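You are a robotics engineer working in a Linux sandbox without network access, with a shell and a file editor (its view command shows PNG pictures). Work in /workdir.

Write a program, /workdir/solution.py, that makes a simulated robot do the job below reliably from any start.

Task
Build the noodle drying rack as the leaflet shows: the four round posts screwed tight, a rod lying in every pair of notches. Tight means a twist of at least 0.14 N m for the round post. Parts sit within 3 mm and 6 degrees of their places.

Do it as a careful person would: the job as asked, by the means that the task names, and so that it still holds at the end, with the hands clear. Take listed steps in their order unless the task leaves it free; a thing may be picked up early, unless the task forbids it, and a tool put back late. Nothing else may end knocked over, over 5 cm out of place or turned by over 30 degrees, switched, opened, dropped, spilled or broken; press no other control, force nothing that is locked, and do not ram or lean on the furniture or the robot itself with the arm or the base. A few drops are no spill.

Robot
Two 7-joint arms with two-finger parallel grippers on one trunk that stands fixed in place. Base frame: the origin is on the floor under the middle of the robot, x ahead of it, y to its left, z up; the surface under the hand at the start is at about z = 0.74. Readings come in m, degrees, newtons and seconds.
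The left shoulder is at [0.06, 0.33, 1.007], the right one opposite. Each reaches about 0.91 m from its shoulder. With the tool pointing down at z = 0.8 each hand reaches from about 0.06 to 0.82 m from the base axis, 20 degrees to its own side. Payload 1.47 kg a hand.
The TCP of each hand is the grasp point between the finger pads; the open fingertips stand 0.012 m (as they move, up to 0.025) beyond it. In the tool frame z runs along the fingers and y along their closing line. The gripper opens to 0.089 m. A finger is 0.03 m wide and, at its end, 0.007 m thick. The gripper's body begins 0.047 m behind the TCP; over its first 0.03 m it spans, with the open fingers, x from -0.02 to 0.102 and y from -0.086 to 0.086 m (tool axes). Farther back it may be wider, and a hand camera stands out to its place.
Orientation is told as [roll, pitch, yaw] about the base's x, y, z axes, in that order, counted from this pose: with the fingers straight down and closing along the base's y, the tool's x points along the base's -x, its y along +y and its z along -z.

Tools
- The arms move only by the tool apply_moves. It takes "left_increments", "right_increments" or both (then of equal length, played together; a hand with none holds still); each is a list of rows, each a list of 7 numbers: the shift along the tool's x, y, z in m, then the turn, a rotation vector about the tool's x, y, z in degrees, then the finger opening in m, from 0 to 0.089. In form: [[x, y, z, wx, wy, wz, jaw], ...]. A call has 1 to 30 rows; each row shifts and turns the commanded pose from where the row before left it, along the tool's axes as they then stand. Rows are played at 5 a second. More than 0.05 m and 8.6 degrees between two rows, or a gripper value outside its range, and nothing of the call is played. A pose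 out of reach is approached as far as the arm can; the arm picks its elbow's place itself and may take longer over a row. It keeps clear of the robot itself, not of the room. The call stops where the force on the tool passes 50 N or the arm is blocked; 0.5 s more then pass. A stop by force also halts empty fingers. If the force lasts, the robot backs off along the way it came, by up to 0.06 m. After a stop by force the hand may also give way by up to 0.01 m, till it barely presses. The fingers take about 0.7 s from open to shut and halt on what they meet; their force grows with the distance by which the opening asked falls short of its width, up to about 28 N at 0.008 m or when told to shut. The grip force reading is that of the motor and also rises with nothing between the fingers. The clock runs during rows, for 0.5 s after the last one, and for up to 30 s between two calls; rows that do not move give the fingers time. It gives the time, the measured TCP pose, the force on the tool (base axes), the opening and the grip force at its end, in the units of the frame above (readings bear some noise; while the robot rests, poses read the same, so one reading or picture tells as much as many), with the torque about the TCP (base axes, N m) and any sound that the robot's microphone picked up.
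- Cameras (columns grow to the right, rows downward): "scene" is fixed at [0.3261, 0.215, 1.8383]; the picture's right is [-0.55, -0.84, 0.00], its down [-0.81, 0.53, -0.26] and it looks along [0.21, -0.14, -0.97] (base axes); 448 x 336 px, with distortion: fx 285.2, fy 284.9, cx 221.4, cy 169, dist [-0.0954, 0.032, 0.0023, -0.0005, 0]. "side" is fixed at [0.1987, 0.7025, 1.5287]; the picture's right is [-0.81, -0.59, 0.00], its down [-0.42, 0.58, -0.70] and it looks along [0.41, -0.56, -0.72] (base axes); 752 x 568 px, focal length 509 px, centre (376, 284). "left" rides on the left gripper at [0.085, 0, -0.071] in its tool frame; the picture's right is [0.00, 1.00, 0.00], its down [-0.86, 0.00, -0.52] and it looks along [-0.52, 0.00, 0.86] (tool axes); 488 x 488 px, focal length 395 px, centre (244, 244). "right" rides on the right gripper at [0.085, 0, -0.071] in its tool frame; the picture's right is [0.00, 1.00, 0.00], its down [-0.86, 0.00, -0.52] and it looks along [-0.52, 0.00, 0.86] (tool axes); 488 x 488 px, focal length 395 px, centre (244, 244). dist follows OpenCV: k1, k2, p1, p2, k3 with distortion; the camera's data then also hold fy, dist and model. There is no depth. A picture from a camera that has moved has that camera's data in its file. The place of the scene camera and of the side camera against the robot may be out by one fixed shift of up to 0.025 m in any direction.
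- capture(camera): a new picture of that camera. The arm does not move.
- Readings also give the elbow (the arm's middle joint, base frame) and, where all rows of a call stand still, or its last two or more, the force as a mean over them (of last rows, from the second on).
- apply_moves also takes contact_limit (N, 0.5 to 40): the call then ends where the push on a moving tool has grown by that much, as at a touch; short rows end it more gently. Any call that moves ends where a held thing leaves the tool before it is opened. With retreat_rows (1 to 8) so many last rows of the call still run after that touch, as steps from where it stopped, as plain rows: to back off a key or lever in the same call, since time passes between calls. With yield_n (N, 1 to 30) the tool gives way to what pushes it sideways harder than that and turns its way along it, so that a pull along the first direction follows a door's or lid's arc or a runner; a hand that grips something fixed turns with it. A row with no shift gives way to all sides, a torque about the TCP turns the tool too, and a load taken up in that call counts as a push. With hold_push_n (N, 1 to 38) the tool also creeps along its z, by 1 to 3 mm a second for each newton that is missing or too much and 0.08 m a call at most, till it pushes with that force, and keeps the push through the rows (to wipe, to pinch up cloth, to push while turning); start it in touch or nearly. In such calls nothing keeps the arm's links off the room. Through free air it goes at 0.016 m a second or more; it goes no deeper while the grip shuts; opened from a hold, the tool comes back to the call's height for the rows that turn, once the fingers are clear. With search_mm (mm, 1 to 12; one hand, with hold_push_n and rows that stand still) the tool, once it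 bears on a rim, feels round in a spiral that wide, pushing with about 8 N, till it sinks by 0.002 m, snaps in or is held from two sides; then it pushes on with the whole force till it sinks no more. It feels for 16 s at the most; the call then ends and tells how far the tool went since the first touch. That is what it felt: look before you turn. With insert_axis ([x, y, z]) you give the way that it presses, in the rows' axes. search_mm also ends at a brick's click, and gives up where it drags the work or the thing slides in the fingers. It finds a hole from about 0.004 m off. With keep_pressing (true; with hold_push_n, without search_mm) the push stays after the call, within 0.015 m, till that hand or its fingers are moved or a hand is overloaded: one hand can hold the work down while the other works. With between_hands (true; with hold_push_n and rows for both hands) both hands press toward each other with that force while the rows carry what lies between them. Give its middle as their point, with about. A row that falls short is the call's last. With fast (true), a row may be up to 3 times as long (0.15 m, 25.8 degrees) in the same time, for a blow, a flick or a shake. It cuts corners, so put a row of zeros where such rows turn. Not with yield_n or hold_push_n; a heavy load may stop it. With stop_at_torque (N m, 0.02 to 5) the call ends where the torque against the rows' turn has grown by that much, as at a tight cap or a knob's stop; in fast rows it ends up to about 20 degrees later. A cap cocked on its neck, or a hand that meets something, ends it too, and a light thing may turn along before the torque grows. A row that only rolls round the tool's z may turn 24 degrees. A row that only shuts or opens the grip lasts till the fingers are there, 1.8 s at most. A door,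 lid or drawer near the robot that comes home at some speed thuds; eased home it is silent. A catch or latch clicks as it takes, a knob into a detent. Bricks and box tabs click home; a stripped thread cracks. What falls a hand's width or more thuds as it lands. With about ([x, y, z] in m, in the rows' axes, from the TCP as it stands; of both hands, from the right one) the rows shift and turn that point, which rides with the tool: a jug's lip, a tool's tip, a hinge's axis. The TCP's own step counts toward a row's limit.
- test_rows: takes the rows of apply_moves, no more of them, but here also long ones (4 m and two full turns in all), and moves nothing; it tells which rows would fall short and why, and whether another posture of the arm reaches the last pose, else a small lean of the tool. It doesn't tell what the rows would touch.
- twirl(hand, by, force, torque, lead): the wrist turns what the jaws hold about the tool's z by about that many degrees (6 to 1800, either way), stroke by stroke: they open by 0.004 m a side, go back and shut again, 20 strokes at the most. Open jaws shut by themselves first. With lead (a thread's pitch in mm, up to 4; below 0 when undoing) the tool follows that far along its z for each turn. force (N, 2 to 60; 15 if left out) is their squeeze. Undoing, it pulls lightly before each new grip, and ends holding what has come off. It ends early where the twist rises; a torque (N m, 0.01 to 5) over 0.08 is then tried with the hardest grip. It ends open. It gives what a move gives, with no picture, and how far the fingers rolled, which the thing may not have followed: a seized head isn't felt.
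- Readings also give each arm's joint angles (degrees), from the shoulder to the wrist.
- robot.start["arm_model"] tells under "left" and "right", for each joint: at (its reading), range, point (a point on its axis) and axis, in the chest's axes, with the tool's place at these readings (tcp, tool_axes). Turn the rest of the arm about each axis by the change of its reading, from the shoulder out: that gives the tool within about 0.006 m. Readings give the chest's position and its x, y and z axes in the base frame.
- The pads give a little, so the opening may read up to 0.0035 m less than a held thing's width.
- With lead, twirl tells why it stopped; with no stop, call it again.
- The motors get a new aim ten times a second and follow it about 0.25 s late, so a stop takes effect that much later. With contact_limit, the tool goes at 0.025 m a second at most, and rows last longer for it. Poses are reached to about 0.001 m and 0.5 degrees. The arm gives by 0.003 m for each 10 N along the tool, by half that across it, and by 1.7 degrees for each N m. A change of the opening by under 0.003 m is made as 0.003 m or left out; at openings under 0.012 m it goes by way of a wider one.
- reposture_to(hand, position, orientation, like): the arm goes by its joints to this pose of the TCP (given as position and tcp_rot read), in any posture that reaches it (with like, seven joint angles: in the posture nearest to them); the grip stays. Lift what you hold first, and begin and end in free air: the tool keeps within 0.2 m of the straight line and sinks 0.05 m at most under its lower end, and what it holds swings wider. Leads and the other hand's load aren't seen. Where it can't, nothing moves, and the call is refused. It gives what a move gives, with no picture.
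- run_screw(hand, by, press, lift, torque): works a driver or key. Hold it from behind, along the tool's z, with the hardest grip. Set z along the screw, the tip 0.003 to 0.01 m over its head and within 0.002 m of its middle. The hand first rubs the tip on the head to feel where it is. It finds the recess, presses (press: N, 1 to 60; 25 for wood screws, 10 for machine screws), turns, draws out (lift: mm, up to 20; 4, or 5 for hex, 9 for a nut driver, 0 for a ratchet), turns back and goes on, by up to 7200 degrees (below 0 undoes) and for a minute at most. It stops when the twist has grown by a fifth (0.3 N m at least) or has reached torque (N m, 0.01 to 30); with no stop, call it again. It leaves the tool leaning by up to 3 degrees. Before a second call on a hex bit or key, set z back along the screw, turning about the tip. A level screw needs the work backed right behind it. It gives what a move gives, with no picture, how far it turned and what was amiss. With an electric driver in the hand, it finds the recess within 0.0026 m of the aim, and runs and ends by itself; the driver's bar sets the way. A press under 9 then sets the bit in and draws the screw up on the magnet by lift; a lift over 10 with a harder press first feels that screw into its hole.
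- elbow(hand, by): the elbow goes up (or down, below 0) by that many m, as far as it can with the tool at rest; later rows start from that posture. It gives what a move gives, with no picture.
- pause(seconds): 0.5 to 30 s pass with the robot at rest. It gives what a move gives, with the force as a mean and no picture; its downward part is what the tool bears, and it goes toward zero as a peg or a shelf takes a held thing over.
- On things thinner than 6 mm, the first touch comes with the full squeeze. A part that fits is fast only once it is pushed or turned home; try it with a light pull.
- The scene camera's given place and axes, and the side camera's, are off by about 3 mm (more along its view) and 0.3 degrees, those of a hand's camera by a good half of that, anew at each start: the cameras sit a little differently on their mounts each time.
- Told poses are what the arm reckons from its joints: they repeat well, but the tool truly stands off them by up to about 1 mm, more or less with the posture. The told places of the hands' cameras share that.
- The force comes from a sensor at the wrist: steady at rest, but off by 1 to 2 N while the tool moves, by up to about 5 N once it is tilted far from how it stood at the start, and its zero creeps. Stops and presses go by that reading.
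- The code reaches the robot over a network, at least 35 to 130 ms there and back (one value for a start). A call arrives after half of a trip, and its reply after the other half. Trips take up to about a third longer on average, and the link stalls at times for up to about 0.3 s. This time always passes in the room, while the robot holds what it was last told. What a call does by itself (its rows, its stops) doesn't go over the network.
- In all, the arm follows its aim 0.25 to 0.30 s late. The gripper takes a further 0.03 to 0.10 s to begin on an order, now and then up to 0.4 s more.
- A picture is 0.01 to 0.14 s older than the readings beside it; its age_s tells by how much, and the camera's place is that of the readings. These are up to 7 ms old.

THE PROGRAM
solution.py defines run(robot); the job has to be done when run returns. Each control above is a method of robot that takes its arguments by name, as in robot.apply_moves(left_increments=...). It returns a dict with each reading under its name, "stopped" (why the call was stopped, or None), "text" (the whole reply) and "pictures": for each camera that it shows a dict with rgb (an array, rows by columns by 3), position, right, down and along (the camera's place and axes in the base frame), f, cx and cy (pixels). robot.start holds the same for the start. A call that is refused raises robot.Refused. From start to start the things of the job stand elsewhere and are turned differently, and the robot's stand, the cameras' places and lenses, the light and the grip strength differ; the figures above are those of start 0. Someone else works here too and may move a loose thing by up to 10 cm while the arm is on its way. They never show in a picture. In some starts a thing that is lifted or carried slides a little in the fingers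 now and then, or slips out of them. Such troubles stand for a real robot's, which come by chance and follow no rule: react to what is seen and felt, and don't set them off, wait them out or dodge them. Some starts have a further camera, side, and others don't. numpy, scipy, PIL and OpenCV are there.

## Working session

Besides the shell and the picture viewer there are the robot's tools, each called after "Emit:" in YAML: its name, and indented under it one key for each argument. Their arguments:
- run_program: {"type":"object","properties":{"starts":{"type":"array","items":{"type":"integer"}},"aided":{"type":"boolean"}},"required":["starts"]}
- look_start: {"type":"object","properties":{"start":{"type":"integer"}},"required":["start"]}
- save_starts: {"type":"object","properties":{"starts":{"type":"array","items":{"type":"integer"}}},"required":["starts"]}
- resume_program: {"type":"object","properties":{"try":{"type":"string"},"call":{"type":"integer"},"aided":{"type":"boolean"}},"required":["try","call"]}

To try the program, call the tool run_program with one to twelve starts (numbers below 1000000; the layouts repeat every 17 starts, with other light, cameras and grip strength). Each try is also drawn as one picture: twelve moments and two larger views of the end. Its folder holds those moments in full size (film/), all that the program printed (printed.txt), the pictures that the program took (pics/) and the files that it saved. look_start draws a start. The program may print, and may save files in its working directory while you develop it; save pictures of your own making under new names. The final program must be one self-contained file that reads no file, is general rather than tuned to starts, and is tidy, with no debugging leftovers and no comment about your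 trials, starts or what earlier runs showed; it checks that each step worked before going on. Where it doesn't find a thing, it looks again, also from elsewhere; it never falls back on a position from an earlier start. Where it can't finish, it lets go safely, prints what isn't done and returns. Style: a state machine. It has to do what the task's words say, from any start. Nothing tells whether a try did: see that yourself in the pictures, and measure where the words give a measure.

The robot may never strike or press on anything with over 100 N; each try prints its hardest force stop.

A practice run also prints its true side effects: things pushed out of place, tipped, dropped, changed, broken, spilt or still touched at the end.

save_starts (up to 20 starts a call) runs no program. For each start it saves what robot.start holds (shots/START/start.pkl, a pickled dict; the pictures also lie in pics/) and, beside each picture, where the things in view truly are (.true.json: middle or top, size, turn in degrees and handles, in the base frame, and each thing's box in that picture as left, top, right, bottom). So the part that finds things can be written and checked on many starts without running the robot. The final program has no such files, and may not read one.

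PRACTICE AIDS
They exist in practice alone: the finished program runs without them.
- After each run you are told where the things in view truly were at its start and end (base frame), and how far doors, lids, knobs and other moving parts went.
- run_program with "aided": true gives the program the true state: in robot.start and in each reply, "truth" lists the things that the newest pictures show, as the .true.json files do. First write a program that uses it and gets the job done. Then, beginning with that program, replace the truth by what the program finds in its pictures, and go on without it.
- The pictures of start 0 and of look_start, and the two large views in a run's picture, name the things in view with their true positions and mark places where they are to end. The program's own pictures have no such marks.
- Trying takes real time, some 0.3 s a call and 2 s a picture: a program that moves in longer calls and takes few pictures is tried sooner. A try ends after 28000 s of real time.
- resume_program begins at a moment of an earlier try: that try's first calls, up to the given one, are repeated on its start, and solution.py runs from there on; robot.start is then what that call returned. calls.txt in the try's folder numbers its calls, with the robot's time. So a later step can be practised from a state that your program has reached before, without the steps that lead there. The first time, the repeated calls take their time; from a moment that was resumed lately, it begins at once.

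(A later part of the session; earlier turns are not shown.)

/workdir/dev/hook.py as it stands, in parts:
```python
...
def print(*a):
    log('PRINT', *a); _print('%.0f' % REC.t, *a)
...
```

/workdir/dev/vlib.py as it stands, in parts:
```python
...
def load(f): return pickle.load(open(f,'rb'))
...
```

```bash
cd /workdir && cat > dev/c2.py <<'EOF'
import pickle,sys,numpy as np
np.set_printoptions(precision=2,suppress=True,linewidth=170)
for run in sys.argv[1:]:
    OUT,B=pickle.load(open(f'/tmp/col_{run}.pkl','rb')); print(run,B)
    for i,name,mid,r,sc,cols in OUT:
        if not r and sc>0.55 and cols:
            c=np.concatenate([c for _,c in cols])+1; w=(c[:,0]-c[:,2])/(c[:,0]+c[:,2]); rd=(c[:,0]-c[:,1])/(c[:,0]+c[:,1])
            raw=np.median(c,0)/B[cols[0][0]]
            print(i,name,np.round(mid*1000).astype(int),'%.2f'%sc,len(c),raw.astype(int),'warm',np.percentile(w,[20,50,80]),'ratio',np.percentile(rd/w,[20,50,80]))
    for nm in ('rod','rail','square post','round post'):
        L=[c for i,name,mid,r,sc,cols in OUT if name==nm and sc>0.6 for _,c in cols]
        if L:
            c=np.concatenate(L)+1; w=(c[:,0]-c[:,2])/(c[:,0]+c[:,2]); rd=(c[:,0]-c[:,1])/(c[:,0]+c[:,1])
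            print('   ',nm,'warm',np.percentile(w,[5,20,50,80,95]),'ratio',np.percentile(rd/w,[5,20,50,80,95]))
EOF
python3 dev/c2.py 019_start110 019_start112 019_start104 019_start105 2>/dev/null | cut -c1-200
```

```text
019_start110 {'left': array([1.  , 1.  , 0.98]), 'right': array([0.97, 1.  , 1.01])}
274 rod [607  90 882] 0.60 125 [241 222 172] warm [0.12 0.18 0.22] ratio [0.01 0.22 0.32]
    rod warm [0.17 0.19 0.21 0.23 0.25] ratio [0.23 0.33 0.35 0.36 0.37]
    rail warm [0.17 0.23 0.31 0.49 0.8 ] ratio [0.57 0.61 0.66 0.71 0.84]
    square post warm [0.21 0.3  0.41 0.54 0.61] ratio [0.37 0.38 0.39 0.41 0.42]
    round post warm [0.27 0.3  0.35 0.39 0.44] ratio [0.38 0.4  0.41 0.42 0.43]
019_start112 {'right': array([0.98, 1.  , 1.04]), 'left': array([0.98, 1.  , 1.04])}
46 rod [654 409 764] 0.59 134 [256 228 162] warm [0.17 0.2  0.22] ratio [0.16 0.24 0.35]
46 rod [654 313 764] 0.56 157 [255 231 167] warm [0.13 0.18 0.22] ratio [-0.05  0.22  0.36]
46 rod [654 409 764] 0.59 134 [256 228 162] warm [0.17 0.2  0.22] ratio [0.16 0.24 0.36]
46 rod [654 313 764] 0.56 157 [255 231 167] warm [0.13 0.18 0.22] ratio [-0.05  0.22  0.36]
46 rod [654 281 764] 0.59 166 [256 235 166] warm [0.13 0.18 0.23] ratio [-0.01  0.18  0.35]
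46 rod [654 409 764] 0.59 134 [256 228 162] warm [0.17 0.2  0.22] ratio [0.16 0.24 0.36]
46 rod [654 313 764] 0.56 157 [255 231 167] warm [0.13 0.18 0.22] ratio [-0.05  0.22  0.36]
46 rod [654 313 764] 0.56 157 [255 231 167] warm [0.13 0.18 0.22] ratio [-0.05  0.22  0.36]
46 rod [654 409 764] 0.59 134 [256 228 162] warm [0.17 0.2  0.22] ratio [0.16 0.24 0.36]
46 rod [654 409 764] 0.59 134 [256 228 162] warm [0.17 0.2  0.22] ratio [0.16 0.24 0.35]
46 rod [654 281 764] 0.59 166 [256 235 166] warm [0.13 0.18 0.23] ratio [-0.01  0.18  0.35]
46 rod [654 313 764] 0.56 157 [255 231 167] warm [0.13 0.18 0.22] ratio [-0.05  0.22  0.36]
46 rod [654 281 764] 0.59 166 [256 235 166] warm [0.13 0.18 0.23] ratio [-0.01  0.18  0.35]
46 rod [654 409 764] 0.59 134 [256 228 162] warm [0.17 0.2  0.22] ratio [0.16 0.24 0.36]
46 rod [654 281 764] 0.59 166 [256 235 166] warm [0.13 0.18 0.23] ratio [-0.01  0.18  0.35]
46 rod [654 313 764] 0.56 157 [255 231 167] warm [0.13 0.18 0.22] ratio [-0.05  0.22  0.36]
46 rod [654 409 764] 0.59 134 [256 228 162] warm [0.17 0.2  0.22] ratio [0.16 0.24 0.35]
46 rod [654 409 764] 0.59 134 [256 228 162] warm [0.17 0.2  0.22] ratio [0.16 0.24 0.36]
46 rod [654 409 764] 0.59 134 [256 228 162] warm [0.17 0.2  0.22] ratio [0.16 0.24 0.35]
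46 rod [654 409 764] 0.59 134 [256 228 162] warm [0.17 0.2  0.22] ratio [0.16 0.24 0.36]
46 rod [654 313 764] 0.56 157 [255 230 166] warm [0.13 0.18 0.22] ratio [-0.05  0.23  0.36]
    rod warm [0.11 0.17 0.2  0.23 0.24] ratio [-0.08  0.15  0.27  0.35  0.36]
    rail warm [0.15 0.19 0.28 0.36 0.6 ] ratio [0.57 0.61 0.65 0.68 0.72]
    square post warm [0.24 0.28 0.35 0.45 0.5 ] ratio [0.37 0.38 0.39 0.41 0.42]
    round post warm [0.23 0.25 0.33 0.41 0.46] ratio [0.36 0.38 0.4  0.42 0.44]
019_start104 {'left': array([1.04, 1.  , 0.96]), 'right': array([1.04, 1.  , 0.97])}
    rod warm [0.2  0.21 0.23 0.25 0.27] ratio [0.33 0.34 0.35 0.36 0.37]
    rail warm [0.16 0.2  0.3  0.39 0.65] ratio [nan nan nan nan nan]
    square post warm [0.22 0.29 0.4  0.56 0.62] ratio [0.36 0.37 0.39 0.4  0.42]
    round post warm [0.24 0.28 0.41 0.48 0.56] ratio [0.36 0.37 0.39 0.41 0.43]
019_start105 {'left': array([0.98, 1.  , 1.03]), 'right': array([0.97, 1.  , 1.05])}
    rod warm [0.17 0.19 0.22 0.24 0.26] ratio [0.33 0.35 0.36 0.37 0.38]
    rail warm [0.14 0.19 0.27 0.4  0.77] ratio [0.6  0.65 0.7  0.75 0.81]
    square post warm [0.23 0.3  0.45 0.65 0.74] ratio [0.35 0.37 0.39 0.41 0.44]
    round post warm [0.23 0.29 0.4  0.54 0.66] ratio [0.36 0.38 0.39 0.41 0.44]
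```

```bash
cd /workdir && for r in 019_start104 019_start105 017_start102 017_start111; do for n in $(grep "rail is not where" runs/$r/log.txt | awk '{print $1}'); do echo "== $r"; dev/lg $r $((n-2)) $n 150 | grep -v " [lr] [0-9]* p"; awk -v a=$n '$1+0>a && $1+0<a+60' runs/$r/log.txt | grep "found rail\|fit rail 1 views [0-9][0-9]\|fit rail 1 views [4-9]" | head -6 | cut -c1-150; done; done
```

```text
== 019_start104
 788 1577.8 fit rail 1 views 1 score 0.61 292 at [ 0.5813 -0.4976 0.7593] d [0.1 0.5 0.8] [ 0.3 -0.1 0.2]
 788 1577.8 fit rail 1 views 1 score 0.62 230 at [ 0.6132 -0.5092 0.7601] d [ 0.1 -0. -0.2] [ 0.1 -0.3 -0. ]
 789 1579.9 PRINT a rail is not where it was seen
 789 1579.9 SURVEY right step 6 rail at [0.125 0.0 0.206]
 822  1618.6       fit rail 1 views 6 score 0.64 1534 at [ 0.5974 -0.4105  0.7601] d [-0.6  0.3 -0.4] [1.5 0.4 0.1]
 822  1618.6       fit rail 1 views 6 score 0.65 1399 at [ 0.5968 -0.4102  0.7597] d [ 0.  -0.1 -0.1] [0. 0. 0.]
 822  1618.6       fit rail 1 views 6 score 0.65 1399 at [ 0.5968 -0.4102  0.7596] d [ 0.  -0.1 -0.1] [-0.9  0.   0. ]
 822  1618.6       fit rail 1 views 6 score 0.65 1501 at [ 0.5968 -0.4103  0.7595] d [-0.   0.2  0.2] [ 0.9  0.  -0. ]
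 822  1618.6       fit rail 1 views 10 score 0.26 1612 at [ 0.4741 -0.0734  0.9834] d [ 5.5 -2.3 -1. ] [-0.3  0.9  0.5]
 822  1618.6       fit rail 1 views 10 score 0.22 1566 at [ 0.4797 -0.0758  0.9823] d [ 0.3  8.9 -0. ] [0. 0. 0.]
== 019_start104
 828 1643.2 fit rail 1 views 1 score 0.61 289 at [ 0.5817 -0.4961 0.7596] d [-0.4 -0.6 0.2] [ 0.4 -0.1 -0.4]
 828 1643.2 fit rail 1 views 1 score 0.62 230 at [ 0.6131 -0.5089 0.7598] d [ 0.1 -0. -0.2] [ 0.1 -0.4 -0. ]
 829 1645.5 PRINT a rail is not where it was seen
 829 1645.5 SURVEY right step 6 rail at [0.125 0.0 0.206]
 862  1689.1       fit rail 1 views 6 score 0.65 1812 at [ 0.5968 -0.4103  0.7595] d [ 0.7  0.1 -0.8] [ 1.  -0.2  0. ]
 862  1689.1       fit rail 1 views 6 score 0.65 1812 at [ 0.5975 -0.4102  0.7587] d [ 0. -0. -0.] [0. 0. 0.]
 862  1689.1       fit rail 1 views 6 score 0.65 1812 at [ 0.5975 -0.4102  0.7587] d [ 0.  0. -0.] [ 0.4 -0.  -0. ]
 862  1689.1       fit rail 1 views 6 score 0.65 1812 at [ 0.5975 -0.4102  0.7587] d [ 0. -0.  0.] [0. 0. 0.]
 862  1689.1       fit rail 1 views 10 score 0.23 1825 at [ 0.4743 -0.0736  0.9834] d [ 5.5 -0.3  1.5] [ 0.1  0.2 -0.4]
 862  1689.1       fit rail 1 views 10 score 0.23 1874 at [ 0.4798 -0.0739  0.9849] d [ 0.9  8.8 -0.1] [0. 0. 0.]
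== 019_start105
 117 242.8 APPROACH right step 3 rail at [0.125 0.0 0.095]
 117 242.8 plan right [ 0.48 -0.3075 0.7594] cost 3.8 lean [0.0257 0.277 ] [-0.0151 0.0002] grip [0.034 0. 0.0266] detour False
 119 246.7 fit rail 1 views 1 score 0.14 296 at [ 0.48 -0.3075 0.7594] d [-4.5 0.6 0.4] [ 0.2 0.2 -0.5]
 119 246.7 PRINT a rail is not where it was seen
 119 246.7 SURVEY right step 3 rail at [0.125 0.0 0.095]
 152   290.8       fit rail 1 views 6 score 0.78 1230 at [ 0.499  -0.4207  0.7592] d [0.1 0.1 0.1] [-0.3  0.1  0.1]
 152   290.8       fit rail 1 views 6 score 0.75 1940 at [ 0.515  -0.2114  0.7596] d [0.  0.  0.3] [ 0.3 -0.  -0. ]
 152   290.8       fit rail 1 views 6 score 0.74 1791 at [ 0.499  -0.3605  0.7593] d [-0.   0.   0.3] [-0.8 -0.  -0. ]
 152   290.8       fit rail 1 views 6 score 0.11 1663 at [ 0.5776 -0.146   0.8724] d [-1.2  2.5  1. ] [-0.5  0.2  1.3]
 152   290.8       fit rail 1 views 10 score 0.12 2143 at [0.5809 0.1039 0.8724] d [1.  3.5 0.9] [ 0.4 -0.4  0. ]
 152   290.8       found rail [ 0.4976 -0.2495  0.7598] axis [-0.9842  0.177  -0.0034] x [-0.0029  0.0033  1.    ] 0.73
== 017_start102
 161 340.0 fit rail 1 views 1 score 0.05 252 at [ 0.45 -0.2471 0.7596] d [-0.2 0.7 0.2] [0. 0. 1.9]
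 162 341.9 PRINT a rail is not where it was seen
 162 341.9 SURVEY right step 3 rail at [-0.125 0.0 0.095]
 195   380.0       fit rail 1 views 4 score 0.74 1157 at [0.4351 0.1706 0.8724] d [ 0.2  0.8 -0.1] [0.1 0.1 0.7]
 195   380.0       fit rail 1 views 16 score 0.74 2049 at [ 0.45   -0.3105  0.7592] d [-0.4 -0.3 -0.3] [-0.5 -0.   0. ]
 195   380.0       fit rail 1 views 16 score 0.80 1624 at [ 0.4499 -0.3705  0.7595] d [-0.3 -0.3 -0.3] [-0.5 -0.1  0. ]
 195   380.0       fit rail 1 views 16 score 0.09 2896 at [ 0.4577 -0.0784  0.8724] d [ 0.6  3.4 -0.5] [0.2 0.3 0.1]
 195   380.0       found rail [ 0.4539 -0.1901  0.7587] axis [0.9991 0.0423 0.0038] x [-0.0045  0.015   0.9999] 0.73
 220   430.7       fit rail 1 views 4 score 0.79 1382 at [0.4358 0.1716 0.8723] d [0.  0.3 0.6] [-0.1 -0.  -0.1]
== 017_start111
 773 1538.1 fit rail 1 views 1 score 0.65 282 at [ 0.5752 -0.3453 0.7592] d [-0.3 0.3 0.5] [ 0.1 0.2 -0. ]
 773 1538.1 fit rail 1 views 1 score 0.54 274 at [ 0.5409 -0.3458 0.7597] d [-0. 0. -0.1] [ 0.1 -0. -0. ]
 773 1538.1 fit rail 1 views 1 score 0.37 292 at [ 0.5579 -0.3454 0.7597] d [-0.7 0.1 -0.4] [-0. -0.2 -0.1]
 773 1538.1 fit rail 1 views 1 score 0.40 260 at [ 0.5919 -0.3446 0.7597] d [-0.7 0. -0.3] [-0. -0.3 -0. ]
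 773 1538.1 fit rail 1 views 1 score 0.65 220 at [ 0.6089 -0.3441 0.7598] d [ 0.2 0. -0.4] [ 0.1 -0.2 -0.1]
 774 1540.4 PRINT a rail is not where it was seen
 774 1540.4 SURVEY right step 6 rail at [0.125 0.0 0.206]
 807  1581.3       fit rail 1 views 16 score 0.59 1456 at [ 0.5664 -0.4658  0.7582] d [ 0.  -0.3  0.8] [0.2 0.3 0. ]
 807  1581.3       fit rail 1 views 16 score 0.59 1456 at [ 0.5664 -0.4661  0.7589] d [ 0. -0.  0.] [0. 0. 0.]
 807  1581.3       fit rail 1 views 16 score 0.59 1455 at [ 0.5664 -0.4661  0.7589] d [-0.  0.  0.] [ 0.1  0.1 -0. ]
 807  1581.3       fit rail 1 views 16 score 0.59 1455 at [ 0.5664 -0.4661  0.7589] d [-0.  0.  0.] [ 0.1  0.  -0. ]
 807  1581.3       fit rail 1 views 16 score 0.14 2352 at [0.5018 0.0053 0.9834] d [ 1.2  0.4 -0.7] [-0.  -0.2 -0.6]
 807  1581.3       fit rail 1 views 16 score 0.07 1647 at [ 0.7475 -0.0408  0.9834] d [-1.  0.  1.] [ 0.2 -0.4 -0. ]
```

Emit:
save_starts:
  starts: [2000,2001,2002,2003,2004,2005,2006,2007,2008,2009,2010,2011,2012,2013,2014,2015,2016,2017,2018,2019]

```text
shots/2000: start.pkl, pics/000_scene.true.json, pics/000_right.true.json, pics/000_left.true.json, pics/000_side.true.json
shots/2001: start.pkl, pics/000_scene.true.json, pics/000_right.true.json, pics/000_left.true.json, pics/000_side.true.json
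shots/2002: start.pkl, pics/000_scene.true.json, pics/000_right.true.json, pics/000_left.true.json, pics/000_side.true.json
shots/2003: start.pkl, pics/000_scene.true.json, pics/000_right.true.json, pics/000_left.true.json, pics/000_side.true.json
shots/2004: start.pkl, pics/000_scene.true.json, pics/000_right.true.json, pics/000_left.true.json, pics/000_side.true.json
shots/2005: start.pkl, pics/000_scene.true.json, pics/000_right.true.json, pics/000_left.true.json, pics/000_side.true.json
shots/2006: start.pkl, pics/000_scene.true.json, pics/000_right.true.json, pics/000_left.true.json, pics/000_side.true.json
shots/2007: start.pkl, pics/000_scene.true.json, pics/000_right.true.json, pics/000_left.true.json, pics/000_side.true.json
shots/2008: start.pkl, pics/000_scene.true.json, pics/000_right.true.json, pics/000_left.true.json, pics/000_side.true.json
shots/2009: start.pkl, pics/000_scene.true.json, pics/000_right.true.json, pics/000_left.true.json, pics/000_side.true.json
shots/2010: start.pkl, pics/000_scene.true.json, pics/000_right.true.json, pics/000_left.true.json, pics/000_side.true.json
shots/2011: start.pkl, pics/000_scene.true.json, pics/000_right.true.json, pics/000_left.true.json, pics/000_side.true.json
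shots/2012: start.pkl, pics/000_scene.true.json, pics/000_right.true.json, pics/000_left.true.json, pics/000_side.true.json
shots/2013: start.pkl, pics/000_scene.true.json, pics/000_right.true.json, pics/000_left.true.json, pics/000_side.true.json
shots/2014: start.pkl, pics/000_scene.true.json, pics/000_right.true.json, pics/000_left.true.json, pics/000_side.true.json
shots/2015: start.pkl, pics/000_scene.true.json, pics/000_right.true.json, pics/000_left.true.json, pics/000_side.true.json
shots/2016: start.pkl, pics/000_scene.true.json, pics/000_right.true.json, pics/000_left.true.json, pics/000_side.true.json
shots/2017: start.pkl, pics/000_scene.true.json, pics/000_right.true.json, pics/000_left.true.json, pics/000_side.true.json
shots/2018: start.pkl, pics/000_scene.true.json, pics/000_right.true.json, pics/000_left.true.json, pics/000_side.true.json
shots/2019: start.pkl, pics/000_scene.true.json, pics/000_right.true.json, pics/000_left.true.json, pics/000_side.true.json
```

```bash
cd /workdir && python3 - <<'EOF'
import cv2,numpy as np
ims=[]
for s in range(2000,2020):
    for c in ('left','right'):
        im=cv2.resize(cv2.imread(f'shots/{s}/pics/000_{c}.png'),(200,200),interpolation=cv2.INTER_AREA); cv2.putText(im,str(s),(3,14),0,0.45,(255,0,0)); ims.append(im)
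cv2.imwrite('v/a.png',np.vstack([np.hstack(ims[i:i+8]) for i in range(0,40,8)]))
EOF
```

```text
(no output)
```

View /workdir/v/a.png

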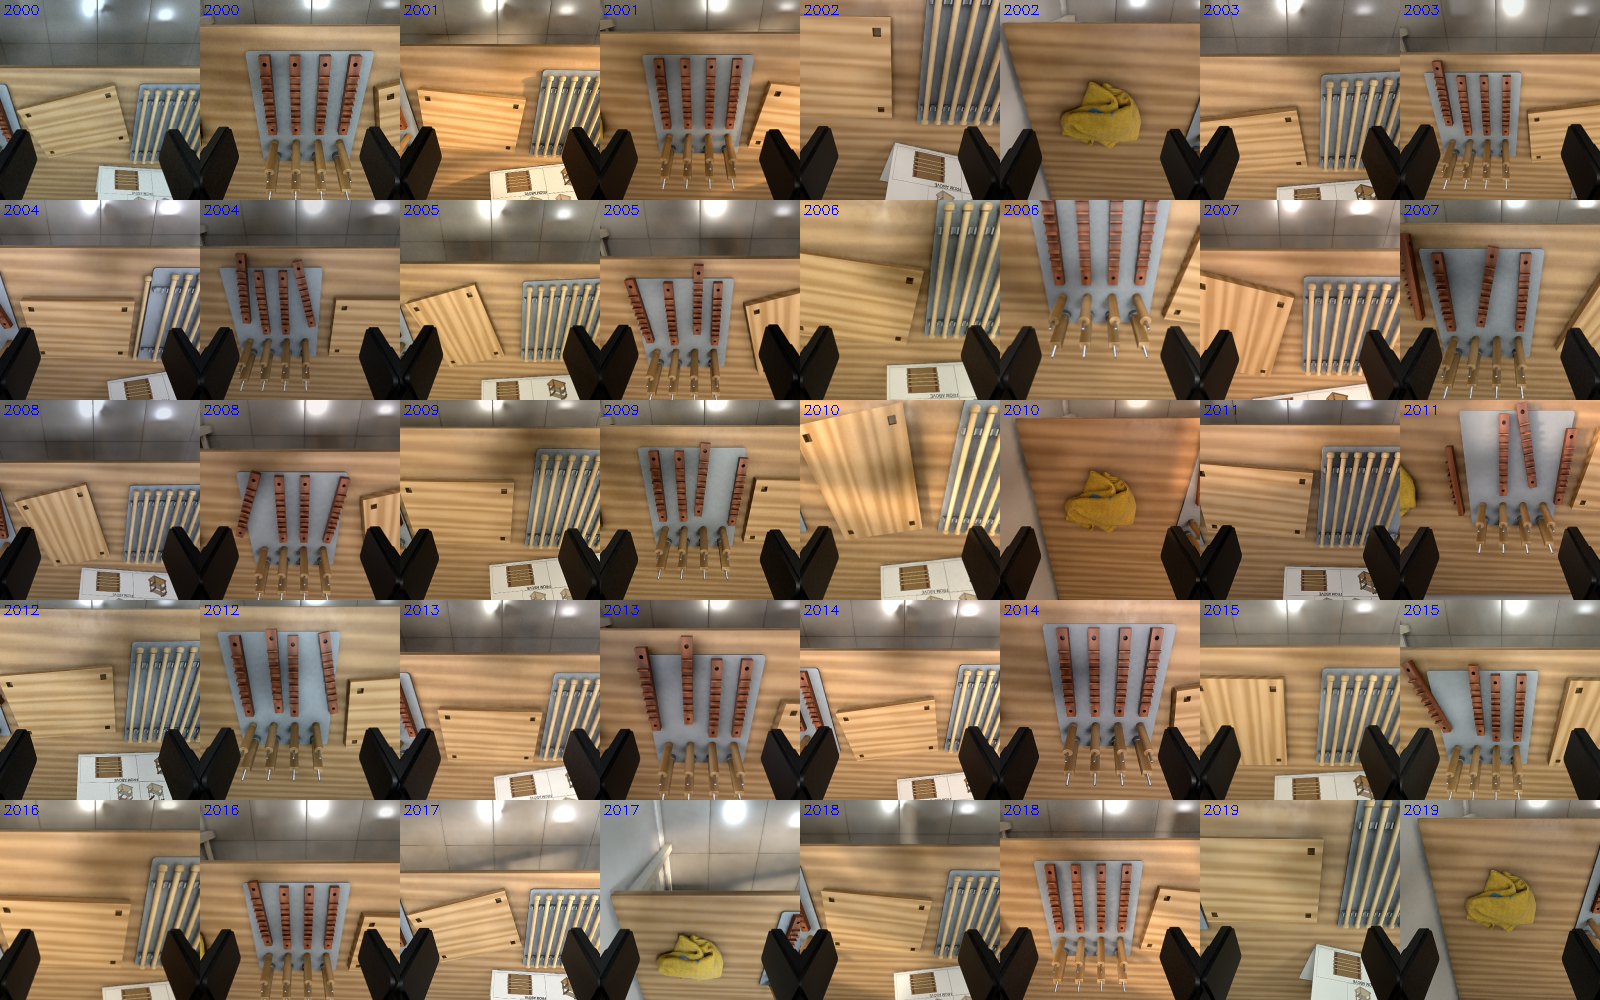

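```bash
cd /workdir && n=$(grep -n "twist 0.13" runs/019_start113/log.txt | head -1 | awk '{print $2}'); echo $n; grep "TIGHTEN\|twist\|SEAT.*round" runs/019_start113/log.txt | cut -c1-90 | head -24; dev/lg 019_start113 $((n-36)) $((n+12)) 175 | sed -e 's/ j \[[^]]*\]//'
```

```text
373
 277   592.0 SEAT right step 5, round post at [-0.125, -0.085, 0.111] on the base
 283   603.1 TIGHTEN right step 5, round post at [-0.125, -0.085, 0.111] on the base
 326   725.3     twist 0.221
 340   747.3 SEAT right step 5, round post at [0.125, -0.085, 0.111] on the base
 346   758.4 TIGHTEN right step 5, round post at [0.125, -0.085, 0.111] on the base
 373   807.6     twist 0.133
 397   852.5     twist 0.105
 421   890.0     twist 0.139
 445   928.3     twist 0.107
 469   964.8     twist 0.129
 493  1001.0     twist 0.161
 507  1026.2 SEAT right step 5, round post at [0.125, 0.085, 0.111] on the base
 513  1037.2 TIGHTEN right step 5, round post at [0.125, 0.085, 0.111] on the base
 556  1159.8     twist 0.200
 569  1182.9 SEAT right step 5, round post at [-0.125, 0.085, 0.111] on the base
 575  1193.7 TIGHTEN right step 5, round post at [-0.125, 0.085, 0.111] on the base
 620  1317.7     twist 0.210
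 337 739.9 r 3 p [0.733 -0.2505 0.8752] [0.1 21.6 -170.8] F [0.3 0.6 -0.3] T [-0.07 0.05 -0.02] w 0.0216 
 337 739.9 CARRY right step 5 round post at [0.125 -0.085 0.111]
 338 743.7 r 16 p [0.6864 -0.1028 1.0154] [0.2 21.0 -158.9] F [0.2 0.6 -0.3] T [-0.07 0.03 -0.02] w 0.0216 
 339 747.3 r 15 p [0.6017 0.1768 1.0145] [0.2 21.4 -137.5] F [0.5 1.2 -0.4] T [-0.13 0.07 -0.02] w 0.0216 
 340 747.3 fit base 12 views 1 score 0.71 154 at [0.6335 0.1512 0.877 ] d [-1.2 1.3 -0.1] [ 0. 0. -0.2]
 340 747.3 fit round post 1 views 1 score 0.79 57 at [0.6055 0.1802 1.0015] d [ 0.6 -0.4 0.1] [ 0.1 0.2 -0. ]
 340 747.3 fit round post 1 views 1 score 0.79 57 at [0.6055 0.1802 1.0015] d [ 0.6 -0.4 3.2] [ 0.1 0.3 -0. ]
 340 747.3 SEAT right step 5 round post at [0.125 -0.085 0.111]
 341 751.1 r 15 p [0.6279 0.1476 0.9865] [0.7 21.6 -137.4] F [0.6 1.4 -0.3] T [-0.18 0.1 -0.03] w 0.0216 cl8.0 
 342 753.8 r 11 p [0.6278 0.1489 0.9729] [0.6 21.9 -137.4] F [-0.3 0.7 6.1] T [-0.21 0.21 -0.02] w 0.0216 cl8.0 
 343 755.6 r 3 p [0.6278 0.1489 0.9668] [0.5 21.9 -137.4] F [0.5 1.5 0.0] T [-0.2 0.07 -0.04] w 0.0372 
 344 757.0 r 4 p [0.619 0.141 0.9948] [0.5 22.0 -137.4] F [0.4 1.3 -0.1] T [-0.16 0.05 -0.04] w 0.0372 
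 345 758.4 r 4 p [0.6188 0.141 1.0388] [0.5 21.9 -137.4] F [0.8 1.5 -0.5] T [-0.18 0.1 -0.03] w 0.0372 
 345 758.4 CHECK right step 5 round post at [0.125 -0.085 0.111]
 346 758.4 fit round post 1 views 1 score 0.77 88 at [0.6335 0.1512 0.9442] d [-0.8 1.1 0.2] [ 0.2 -0.1 -0. ]
 346 758.4 CHOOSE right step 5 round post at [0.125 -0.085 0.111]
 346 758.4 TIGHTEN right step 5 round post at [0.125 -0.085 0.111]
 347 759.7 r 2 p [0.6283 0.1467 1.0428] [0.0 29.7 -140.3] F [0.7 1.4 0.0] T [-0.16 0.09 -0.04] w 0.0372 
 348 759.7 fit round post 1 views 1 score 0.78 88 at [0.6335 0.1512 0.9442] d [-0.9 1.3 0.2] [ 0.2 -0. 0. ]
 349 764.4 r 20 p [0.6269 0.1483 0.97] [-0.3 30.0 -140.4] F [0.5 1.6 0.3] T [-0.2 0.08 -0.06] w 0.0372 cl4.0 
 350 766.6 r 8 p [0.6334 0.1454 0.9704] [0.4 30.1 -83.7] F [0.7 2.2 -0.6] T [-0.22 0.1 0.07] w 0.0372 
 351 768.3 r 1 p [0.6332 0.1456 0.9704] [0.0 29.7 -83.9] F [0.8 2.4 -0.7] T [-0.21 0.11 0.07] w 0.0221 
 352 772.2 r 14 p [0.6256 0.1514 0.9698] [-0.1 29.9 -172.5] F [0.3 0.7 0.2] T [-0.05 -0.01 -0.03] w 0.0221 st TORQUE 12
 353 773.1 r 1 p [0.6256 0.1516 0.9698] [-0.1 30.0 -172.5] F [0.1 0.5 0.4] T [-0.06 0.04 -0.03] w 0.0367 
 353 773.1 FINAL_TWIST right step 5 round post at [0.125 -0.085 0.111]
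 354 774.5 r 4 p [0.6251 0.1503 0.9702] [0.0 30.4 -148.0] F [0.1 1.8 0.2] T [-0.21 0.04 -0.09] w 0.0367 
 355 775.9 r 4 p [0.6268 0.149 0.9699] [-0.1 29.9 -148.3] F [0.4 1.2 0.0] T [-0.13 0.06 -0.05] w 0.0367 
 356 776.9 r 1 p [0.6268 0.149 0.9697] [-0.1 29.9 -148.3] F [0.3 1.2 0.0] T [-0.15 0.05 -0.06] w 0.0221 
 357 779.0 r 4 p [0.6268 0.1492 0.97] [-0.2 29.9 -151.1] F [0.4 1.3 0.1] T [-0.12 0.08 -0.03] w 0.0221 
 358 780.4 r 4 p [0.6266 0.1494 0.9702] [-0.1 29.9 -154.0] F [-0.6 1.6 -0.2] T [-0.05 0.23 -0.02] w 0.0221 
 359 782.5 r 4 p [0.6261 0.15 0.9704] [-0.1 30.0 -157.2] F [0.1 1.0 0.2] T [-0.15 0.12 -0.03] w 0.0221 
 360 783.9 r 4 p [0.6258 0.1501 0.9696] [-0.1 30.0 -159.7] F [0.3 1.0 0.4] T [-0.1 0.07 -0.03] w 0.0221 
 361 786.0 r 4 p [0.6259 0.1504 0.9697] [-0.1 29.9 -162.9] F [0.1 0.7 0.4] T [-0.06 0.07 -0.01] w 0.0221 
 362 787.5 r 4 p [0.6261 0.1509 0.9704] [-0.1 29.9 -166.2] F [-0.5 1.0 0.5] T [0.01 0.11 0.0] w 0.0221 
 363 788.8 r 4 p [0.626 0.1512 0.9707] [-0.1 30.0 -169.0] F [-0.7 1.1 0.4] T [0.05 0.22 0.0] w 0.0221 
 364 791.0 r 4 p [0.6257 0.1515 0.97] [-0.1 30.1 -172.0] F [-0.8 0.8 0.6] T [0.02 0.19 0.0] w 0.0221 
 365 793.1 r 4 p [0.6257 0.1517 0.9698] [-0.2 30.1 -175.2] F [0.1 0.8 0.6] T [0.1 -0.02 0.02] w 0.0221 
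 366 795.3 r 4 p [0.6254 0.1523 0.9697] [-0.1 30.1 -178.0] F [-0.6 1.2 0.8] T [0.11 0.2 0.01] w 0.0221 
 367 797.4 r 4 p [0.6258 0.1526 0.97] [-0.1 29.9 179.2] F [-0.4 0.5 0.6] T [0.01 0.03 0.01] w 0.0221 
 368 798.8 r 4 p [0.6253 0.1532 0.9703] [0.0 30.2 176.0] F [-0.7 0.4 0.6] T [0.06 0.1 0.03] w 0.0221 
 369 800.9 r 4 p [0.6256 0.1535 0.9702] [0.0 30.0 173.0] F [-0.1 0.5 0.9] T [0.09 0.03 0.04] w 0.0221 
 370 803.1 r 4 p [0.6261 0.1536 0.97] [0.0 29.9 170.0] F [-0.1 1.2 0.6] T [0.27 -0.05 0.05] w 0.0221 
 371 805.2 r 4 p [0.6253 0.1538 0.9702] [-0.1 30.0 166.9] F [0.3 0.3 0.8] T [0.27 -0.21 0.08] w 0.0221 
 372 806.6 r 4 p [0.6257 0.1542 0.9696] [0.0 30.0 163.9] F [-0.5 -0.3 1.0] T [0.12 0.0 0.06] w 0.0221 
 373 807.6 r 1 p [0.6257 0.1542 0.9698] [0.0 30.0 163.9] F [-0.5 -0.3 0.8] T [0.08 0.0 0.05] w 0.0363 
 373 807.6 twist 0.133
 374 811.3 r 15 p [0.6326 0.1448 0.9698] [0.0 30.0 -83.9] F [0.9 2.0 -0.9] T [-0.18 0.12 0.08] w 0.0363 
 375 812.9 r 1 p [0.6325 0.1448 0.9709] [0.0 30.0 -84.0] F [1.3 1.9 1.3] T [-0.17 0.15 0.09] w 0.0216 
 376 816.6 r 14 p [0.6255 0.1528 0.9705] [0.0 29.9 178.3] F [0.0 0.1 0.7] T [0.03 0.06 0.01] w 0.0216 st TORQUE 13
 377 817.6 r 1 p [0.6255 0.1529 0.9705] [0.0 29.9 178.3] F [-0.1 0.0 0.6] T [0.01 0.05 0.01] w 0.0363 
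 377 817.6 FINAL_TWIST right step 5 round post at [0.125 -0.085 0.111]
 378 819.3 r 5 p [0.626 0.1487 0.9704] [0.3 30.2 -147.6] F [0.4 1.1 0.2] T [-0.13 0.07 -0.05] w 0.0363 
 379 820.7 r 4 p [0.6265 0.1486 0.9696] [-0.2 29.9 -148.0] F [0.4 1.0 0.2] T [-0.13 0.06 -0.04] w 0.0363 
 380 821.9 r 1 p [0.6265 0.1486 0.9696] [-0.2 29.9 -147.9] F [0.5 1.1 0.2] T [-0.14 0.06 -0.04] w 0.0216 
 381 824.0 r 4 p [0.6264 0.1493 0.9695] [-0.1 29.9 -150.8] F [-0.7 1.4 0.2] T [-0.05 0.23 -0.01] w 0.0216 
 382 826.2 r 4 p [0.6267 0.1496 0.9696] [-0.1 29.9 -154.2] F [-0.2 1.2 0.3] T [-0.08 0.17 -0.03] w 0.0216 
 383 828.4 r 4 p [0.6262 0.1499 0.9697] [-0.1 30.0 -157.0] F [-0.2 1.1 0.2] T [-0.05 0.24 -0.01] w 0.0216 
 384 830.5 r 4 p [0.626 0.1503 0.9701] [0.0 30.0 -160.1] F [-0.4 1.1 0.3] T [-0.02 0.18 -0.01] w 0.0216 
 385 832.6 r 4 p [0.6263 0.1503 0.9702] [-0.2 30.1 -163.0] F [-0.7 1.2 0.4] T [0.04 0.26 0.0] w 0.0216 
```

```bash
cd /workdir && n=$(grep "not seated" runs/019_start106/log.txt | awk '{print $1}'); dev/lg 019_start106 $((n-22)) $((n+24)) 165 | sed -e 's/ j \[[^]]*\]//' -e 's/ T \[[^]]*\]//' | grep -v "p \[[0-9.-]* [0-9.-]* 1\.[01]" | head -70; grep -h "twist 0" runs/019_start104/log.txt
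```

```text
 118 253.3 r 11 p [0.644 -0.3185 0.9276] [0.3 0.4 179.4] F [-0.1 -0.6 0.4] w 0.0373 
 119 253.3 fit square post 1 views 1 score 0.79 100 at [ 0.6431 -0.3187 0.8206] d [-0.2 0.3 -0.2] [0. 0.3 0.9]
 119 253.3 GRASP right step 2 square post at [-0.125 -0.085 0.0]
 120 258.1 r 20 p [0.6431 -0.3174 0.8552] [0.5 -0.3 -179.6] F [-0.2 -0.7 0.5] w 0.0373 cl4.0 
 121 258.1 fit square post 1 views 1 score 0.78 94 at [ 0.6429 -0.3184 0.8204] d [-0.1 0.4 -0. ] [0.1 0.1 0.2]
 122 260.3 r 1 p [0.6431 -0.3174 0.8552] [0.5 -0.3 -179.6] F [-0.6 -0.9 2.3] w 0.0221 
 123 261.5 r 3 p [0.642 -0.3178 0.8885] [0.2 -0.6 -179.5] F [-0.4 -0.9 -0.6] w 0.0221 
 123 261.5 CARRY right step 2 square post at [-0.125 -0.085 0.0]
 125 270.4 r 19 p [0.2816 -0.0105 0.9094] [0.1 -0.5 -91.3] F [0.0 -0.9 -0.3] w 0.0221 
 126 270.4 fit base 4 views 1 score 0.69 102 at [ 0.3218 -0.0115 0.766 ] d [-1.4 0.4 -0.1] [0. 0. 0.3]
 126 270.4 fit square post 1 views 1 score 0.72 62 at [ 0.2816 -0.0106 0.8954] d [-1.2 -0.7 0.6] [ 0.3 -0.8 -0.1]
 126 270.4 fit square post 1 views 1 score 0.69 62 at [ 0.2816 -0.0106 0.8954] d [-1.2 0.4 3.5] [-0.6 -0.7 -0. ]
 126 270.4 SEAT right step 2 square post at [-0.125 -0.085 0.0]
 127 274.8 r 18 p [0.3214 -0.0102 0.8787] [-0.8 -0.7 -90.7] F [-0.2 -0.8 -0.2] w 0.0221 cl8.0 
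 128 278.2 r 14 p [0.3217 -0.0101 0.8585] [-0.7 -0.8 -90.7] F [0.0 -1.6 0.8] w 0.0221 cl8.0 TOUCH 14
 129 279.6 r 3 p [0.3217 -0.0101 0.8585] [-0.7 -0.8 -90.7] F [0.3 -0.9 0.2] w 0.0368 
 130 281.0 r 4 p [0.3215 -0.0097 0.8885] [-0.7 -0.8 -90.7] F [-0.2 -0.7 0.0] w 0.0368 
 131 282.4 r 4 p [0.3217 -0.0093 0.9344] [-0.5 -0.7 -90.7] F [-0.2 -0.5 0.3] w 0.0368 
 131 282.4 CHECK right step 2 square post at [-0.125 -0.085 0.0]
 132 282.4 fit square post 1 views 1 score 0.67 89 at [ 0.3218 -0.0115 0.8245] d [-1.3 0.3 -0.2] [-0.1 -0.2 0.3]
 132 282.4 CHOOSE right step 2 square post at [-0.125 -0.085 0.0]
 132 282.4 INSPECT right step 2 square post at [-0.125 -0.085 0.0]
 140 290.8 fit base 5 views 4 score 0.61 2124 at [0.4484 0.0711 0.753 ] d [ 0.1 0.3 -0.3] [0. 0. 0.3]
 140 290.8 fit square post 1 views 4 score 0.58 244 at [0.5748 0.1546 0.8245] d [ 0.9 0.1 -3. ] [-0.1 -0.5 0. ]
 140 290.8 fit square post 1 views 4 score 0.59 244 at [0.5756 0.1546 0.8215] d [ 0.1 0.1 -0.3] [-0. 0. 0.3]
 140 290.8 fit square post 1 views 4 score 0.61 244 at [0.5757 0.1547 0.8212] d [ 0.2 0.2 -1.9] [-0.1 0. 0.3]
 140 290.8 fit square post 1 views 4 score 0.61 244 at [0.5759 0.1549 0.8194] d [ 0. 0. -0.2] [-0. 0. 0.]
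 140 290.8 PRINT step 2 square post at [0.125 0.085 0.0]: not seated
 140 290.8 fit square post 1 views 4 score 0.52 313 at [ 0.5723 -0.0154 0.8245] d [ 0.2 0.3 -0.1] [ 0.1 -0.2 -0.1]
 140 290.8 fit square post 1 views 4 score 0.53 308 at [ 0.5725 -0.0151 0.8244] d [ 0. -0. -0.] [ 0. 0. -0.4]
 140 290.8 fit square post 1 views 4 score 0.53 309 at [ 0.5725 -0.0152 0.8244] d [ 0. -0. -0.1] [-0. -0.1 -0. ]
 140 290.8 fit square post 1 views 4 score 0.53 309 at [ 0.5725 -0.0152 0.8244] d [ 0. 0. -0.] [ 0. -0.1 0. ]
 140 290.8 fit square post 1 views 4 score 0.70 261 at [0.3248 0.1582 0.8245] d [-0. 0. -0.8] [-0.5 -0.5 0.3]
 140 290.8 fit square post 1 views 4 score 0.72 344 at [ 0.3223 -0.0118 0.8245] d [-0.3 -0.3 -1.4] [-0.5 -0.4 0.2]
 140 290.8 CHOOSE right step 2 square post at [-0.125 -0.085 0.0]
 142 295.2 APPROACH left step 2 square post at [0.125 0.085 0.0]
 142 295.2 plan left [0.5759 0.1549 0.8194] cost 0.4 lean [-0.0007 -0.1552] [-0.5328 0.0077] grip [0.0007 0. 0.093 ] detour False
 143 299.2 l 13 p [0.5759 0.1565 0.9242] [0.1 0.3 179.8] F [-0.2 0.4 0.4] w 0.0373 
 144 299.2 fit square post 1 views 1 score 0.72 87 at [0.5759 0.1549 0.8194] d [-1.9 -2. 0.3] [ 0.1 -0.1 -1.8]
 144 299.2 GRASP left step 2 square post at [0.125 0.085 0.0]
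 145 304.6 l 19 p [0.5727 0.1523 0.8536] [-0.2 -0.1 178.0] F [0.2 0.1 0.3] w 0.0373 cl4.0 
 146 304.6 fit square post 1 views 1 score 0.69 81 at [0.5741 0.1529 0.8196] d [ 0.7 -0.2 0.2] [0.2 0.1 0.1]
 147 305.8 l 1 p [0.5727 0.1526 0.8535] [-0.3 -0.2 178.0] F [0.0 0.7 0.4] w 0.0221 
 148 307.0 l 3 p [0.5728 0.1524 0.889] [-0.2 -0.1 178.0] F [-0.1 0.2 0.2] w 0.0221 
 148 307.0 CARRY left step 2 square post at [0.125 0.085 0.0]
 149 308.4 l 4 p [0.5724 0.1143 0.9073] [0.0 -0.9 179.0] F [0.0 -0.1 -0.3] w 0.0221 
 150 308.4 fit base 4 views 1 score 0.75 127 at [0.5748 0.1546 0.766 ] d [-0. -0.9 -0.1] [ 0. 0. -0.1]
 150 308.4 fit square post 1 views 1 score 0.66 68 at [0.5722 0.1143 0.8933] d [-0.1 -1. -0.3] [0.8 0.6 0. ]
 150 308.4 fit square post 1 views 1 score 0.71 68 at [0.5722 0.1143 0.8933] d [ 1.1 -1.1 3.9] [0.8 2.5 0. ]
 150 308.4 SEAT left step 2 square post at [0.125 0.085 0.0]
 151 313.0 l 19 p [0.5716 0.1548 0.8769] [1.0 1.6 179.1] F [-0.3 0.4 -0.3] w 0.0221 cl8.0 
 152 315.4 l 13 p [0.5719 0.1545 0.8671] [0.9 1.6 179.1] F [0.1 0.3 0.1] w 0.0221 cl8.0 TOUCH 9
 153 323.9 l 5 p [0.5695 0.1542 0.8531] [0.0 2.8 178.8] F [0.0 -0.3 1.3] w 0.0221 {'hold_push_n': 8.0 'search_mm': 4} stopped in ro
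 154 325.4 l 3 p [0.5695 0.1542 0.8532] [0.0 2.8 178.8] F [-0.3 -0.3 0.2] w 0.0368 
 155 326.8 l 4 p [0.5679 0.1543 0.8829] [0.0 2.8 178.9] F [0.2 0.0 0.0] w 0.0368 
 156 328.2 l 4 p [0.5678 0.1544 0.9287] [0.0 2.9 178.8] F [-0.3 0.2 0.3] w 0.0368 
 156 328.2 CHECK left step 2 square post at [0.125 0.085 0.0]
 157 328.2 fit square post 1 views 1 score 0.79 89 at [0.5748 0.1546 0.8245] d [-0.4 -1.3 -0.1] [ 0.1 0.1 -0.2]
 157 328.2 CHOOSE left step 2 square post at [0.125 0.085 0.0]
 157 328.2 INSPECT left step 2 square post at [0.125 0.085 0.0]
 349   678.3     twist 0.030
 373   718.1     twist 0.071
 401   769.6     twist 0.066
 429   821.4     twist 0.061
 453   861.7     twist 0.058
 477   901.8     twist 0.081
 505   954.5     twist 0.041
 515   970.4     twist 0.209
 605  1175.9     twist 0.190
 672  1341.2     twist 0.200
 747  1517.2     twist 0.161
 771  1553.8     twist 0.180
```

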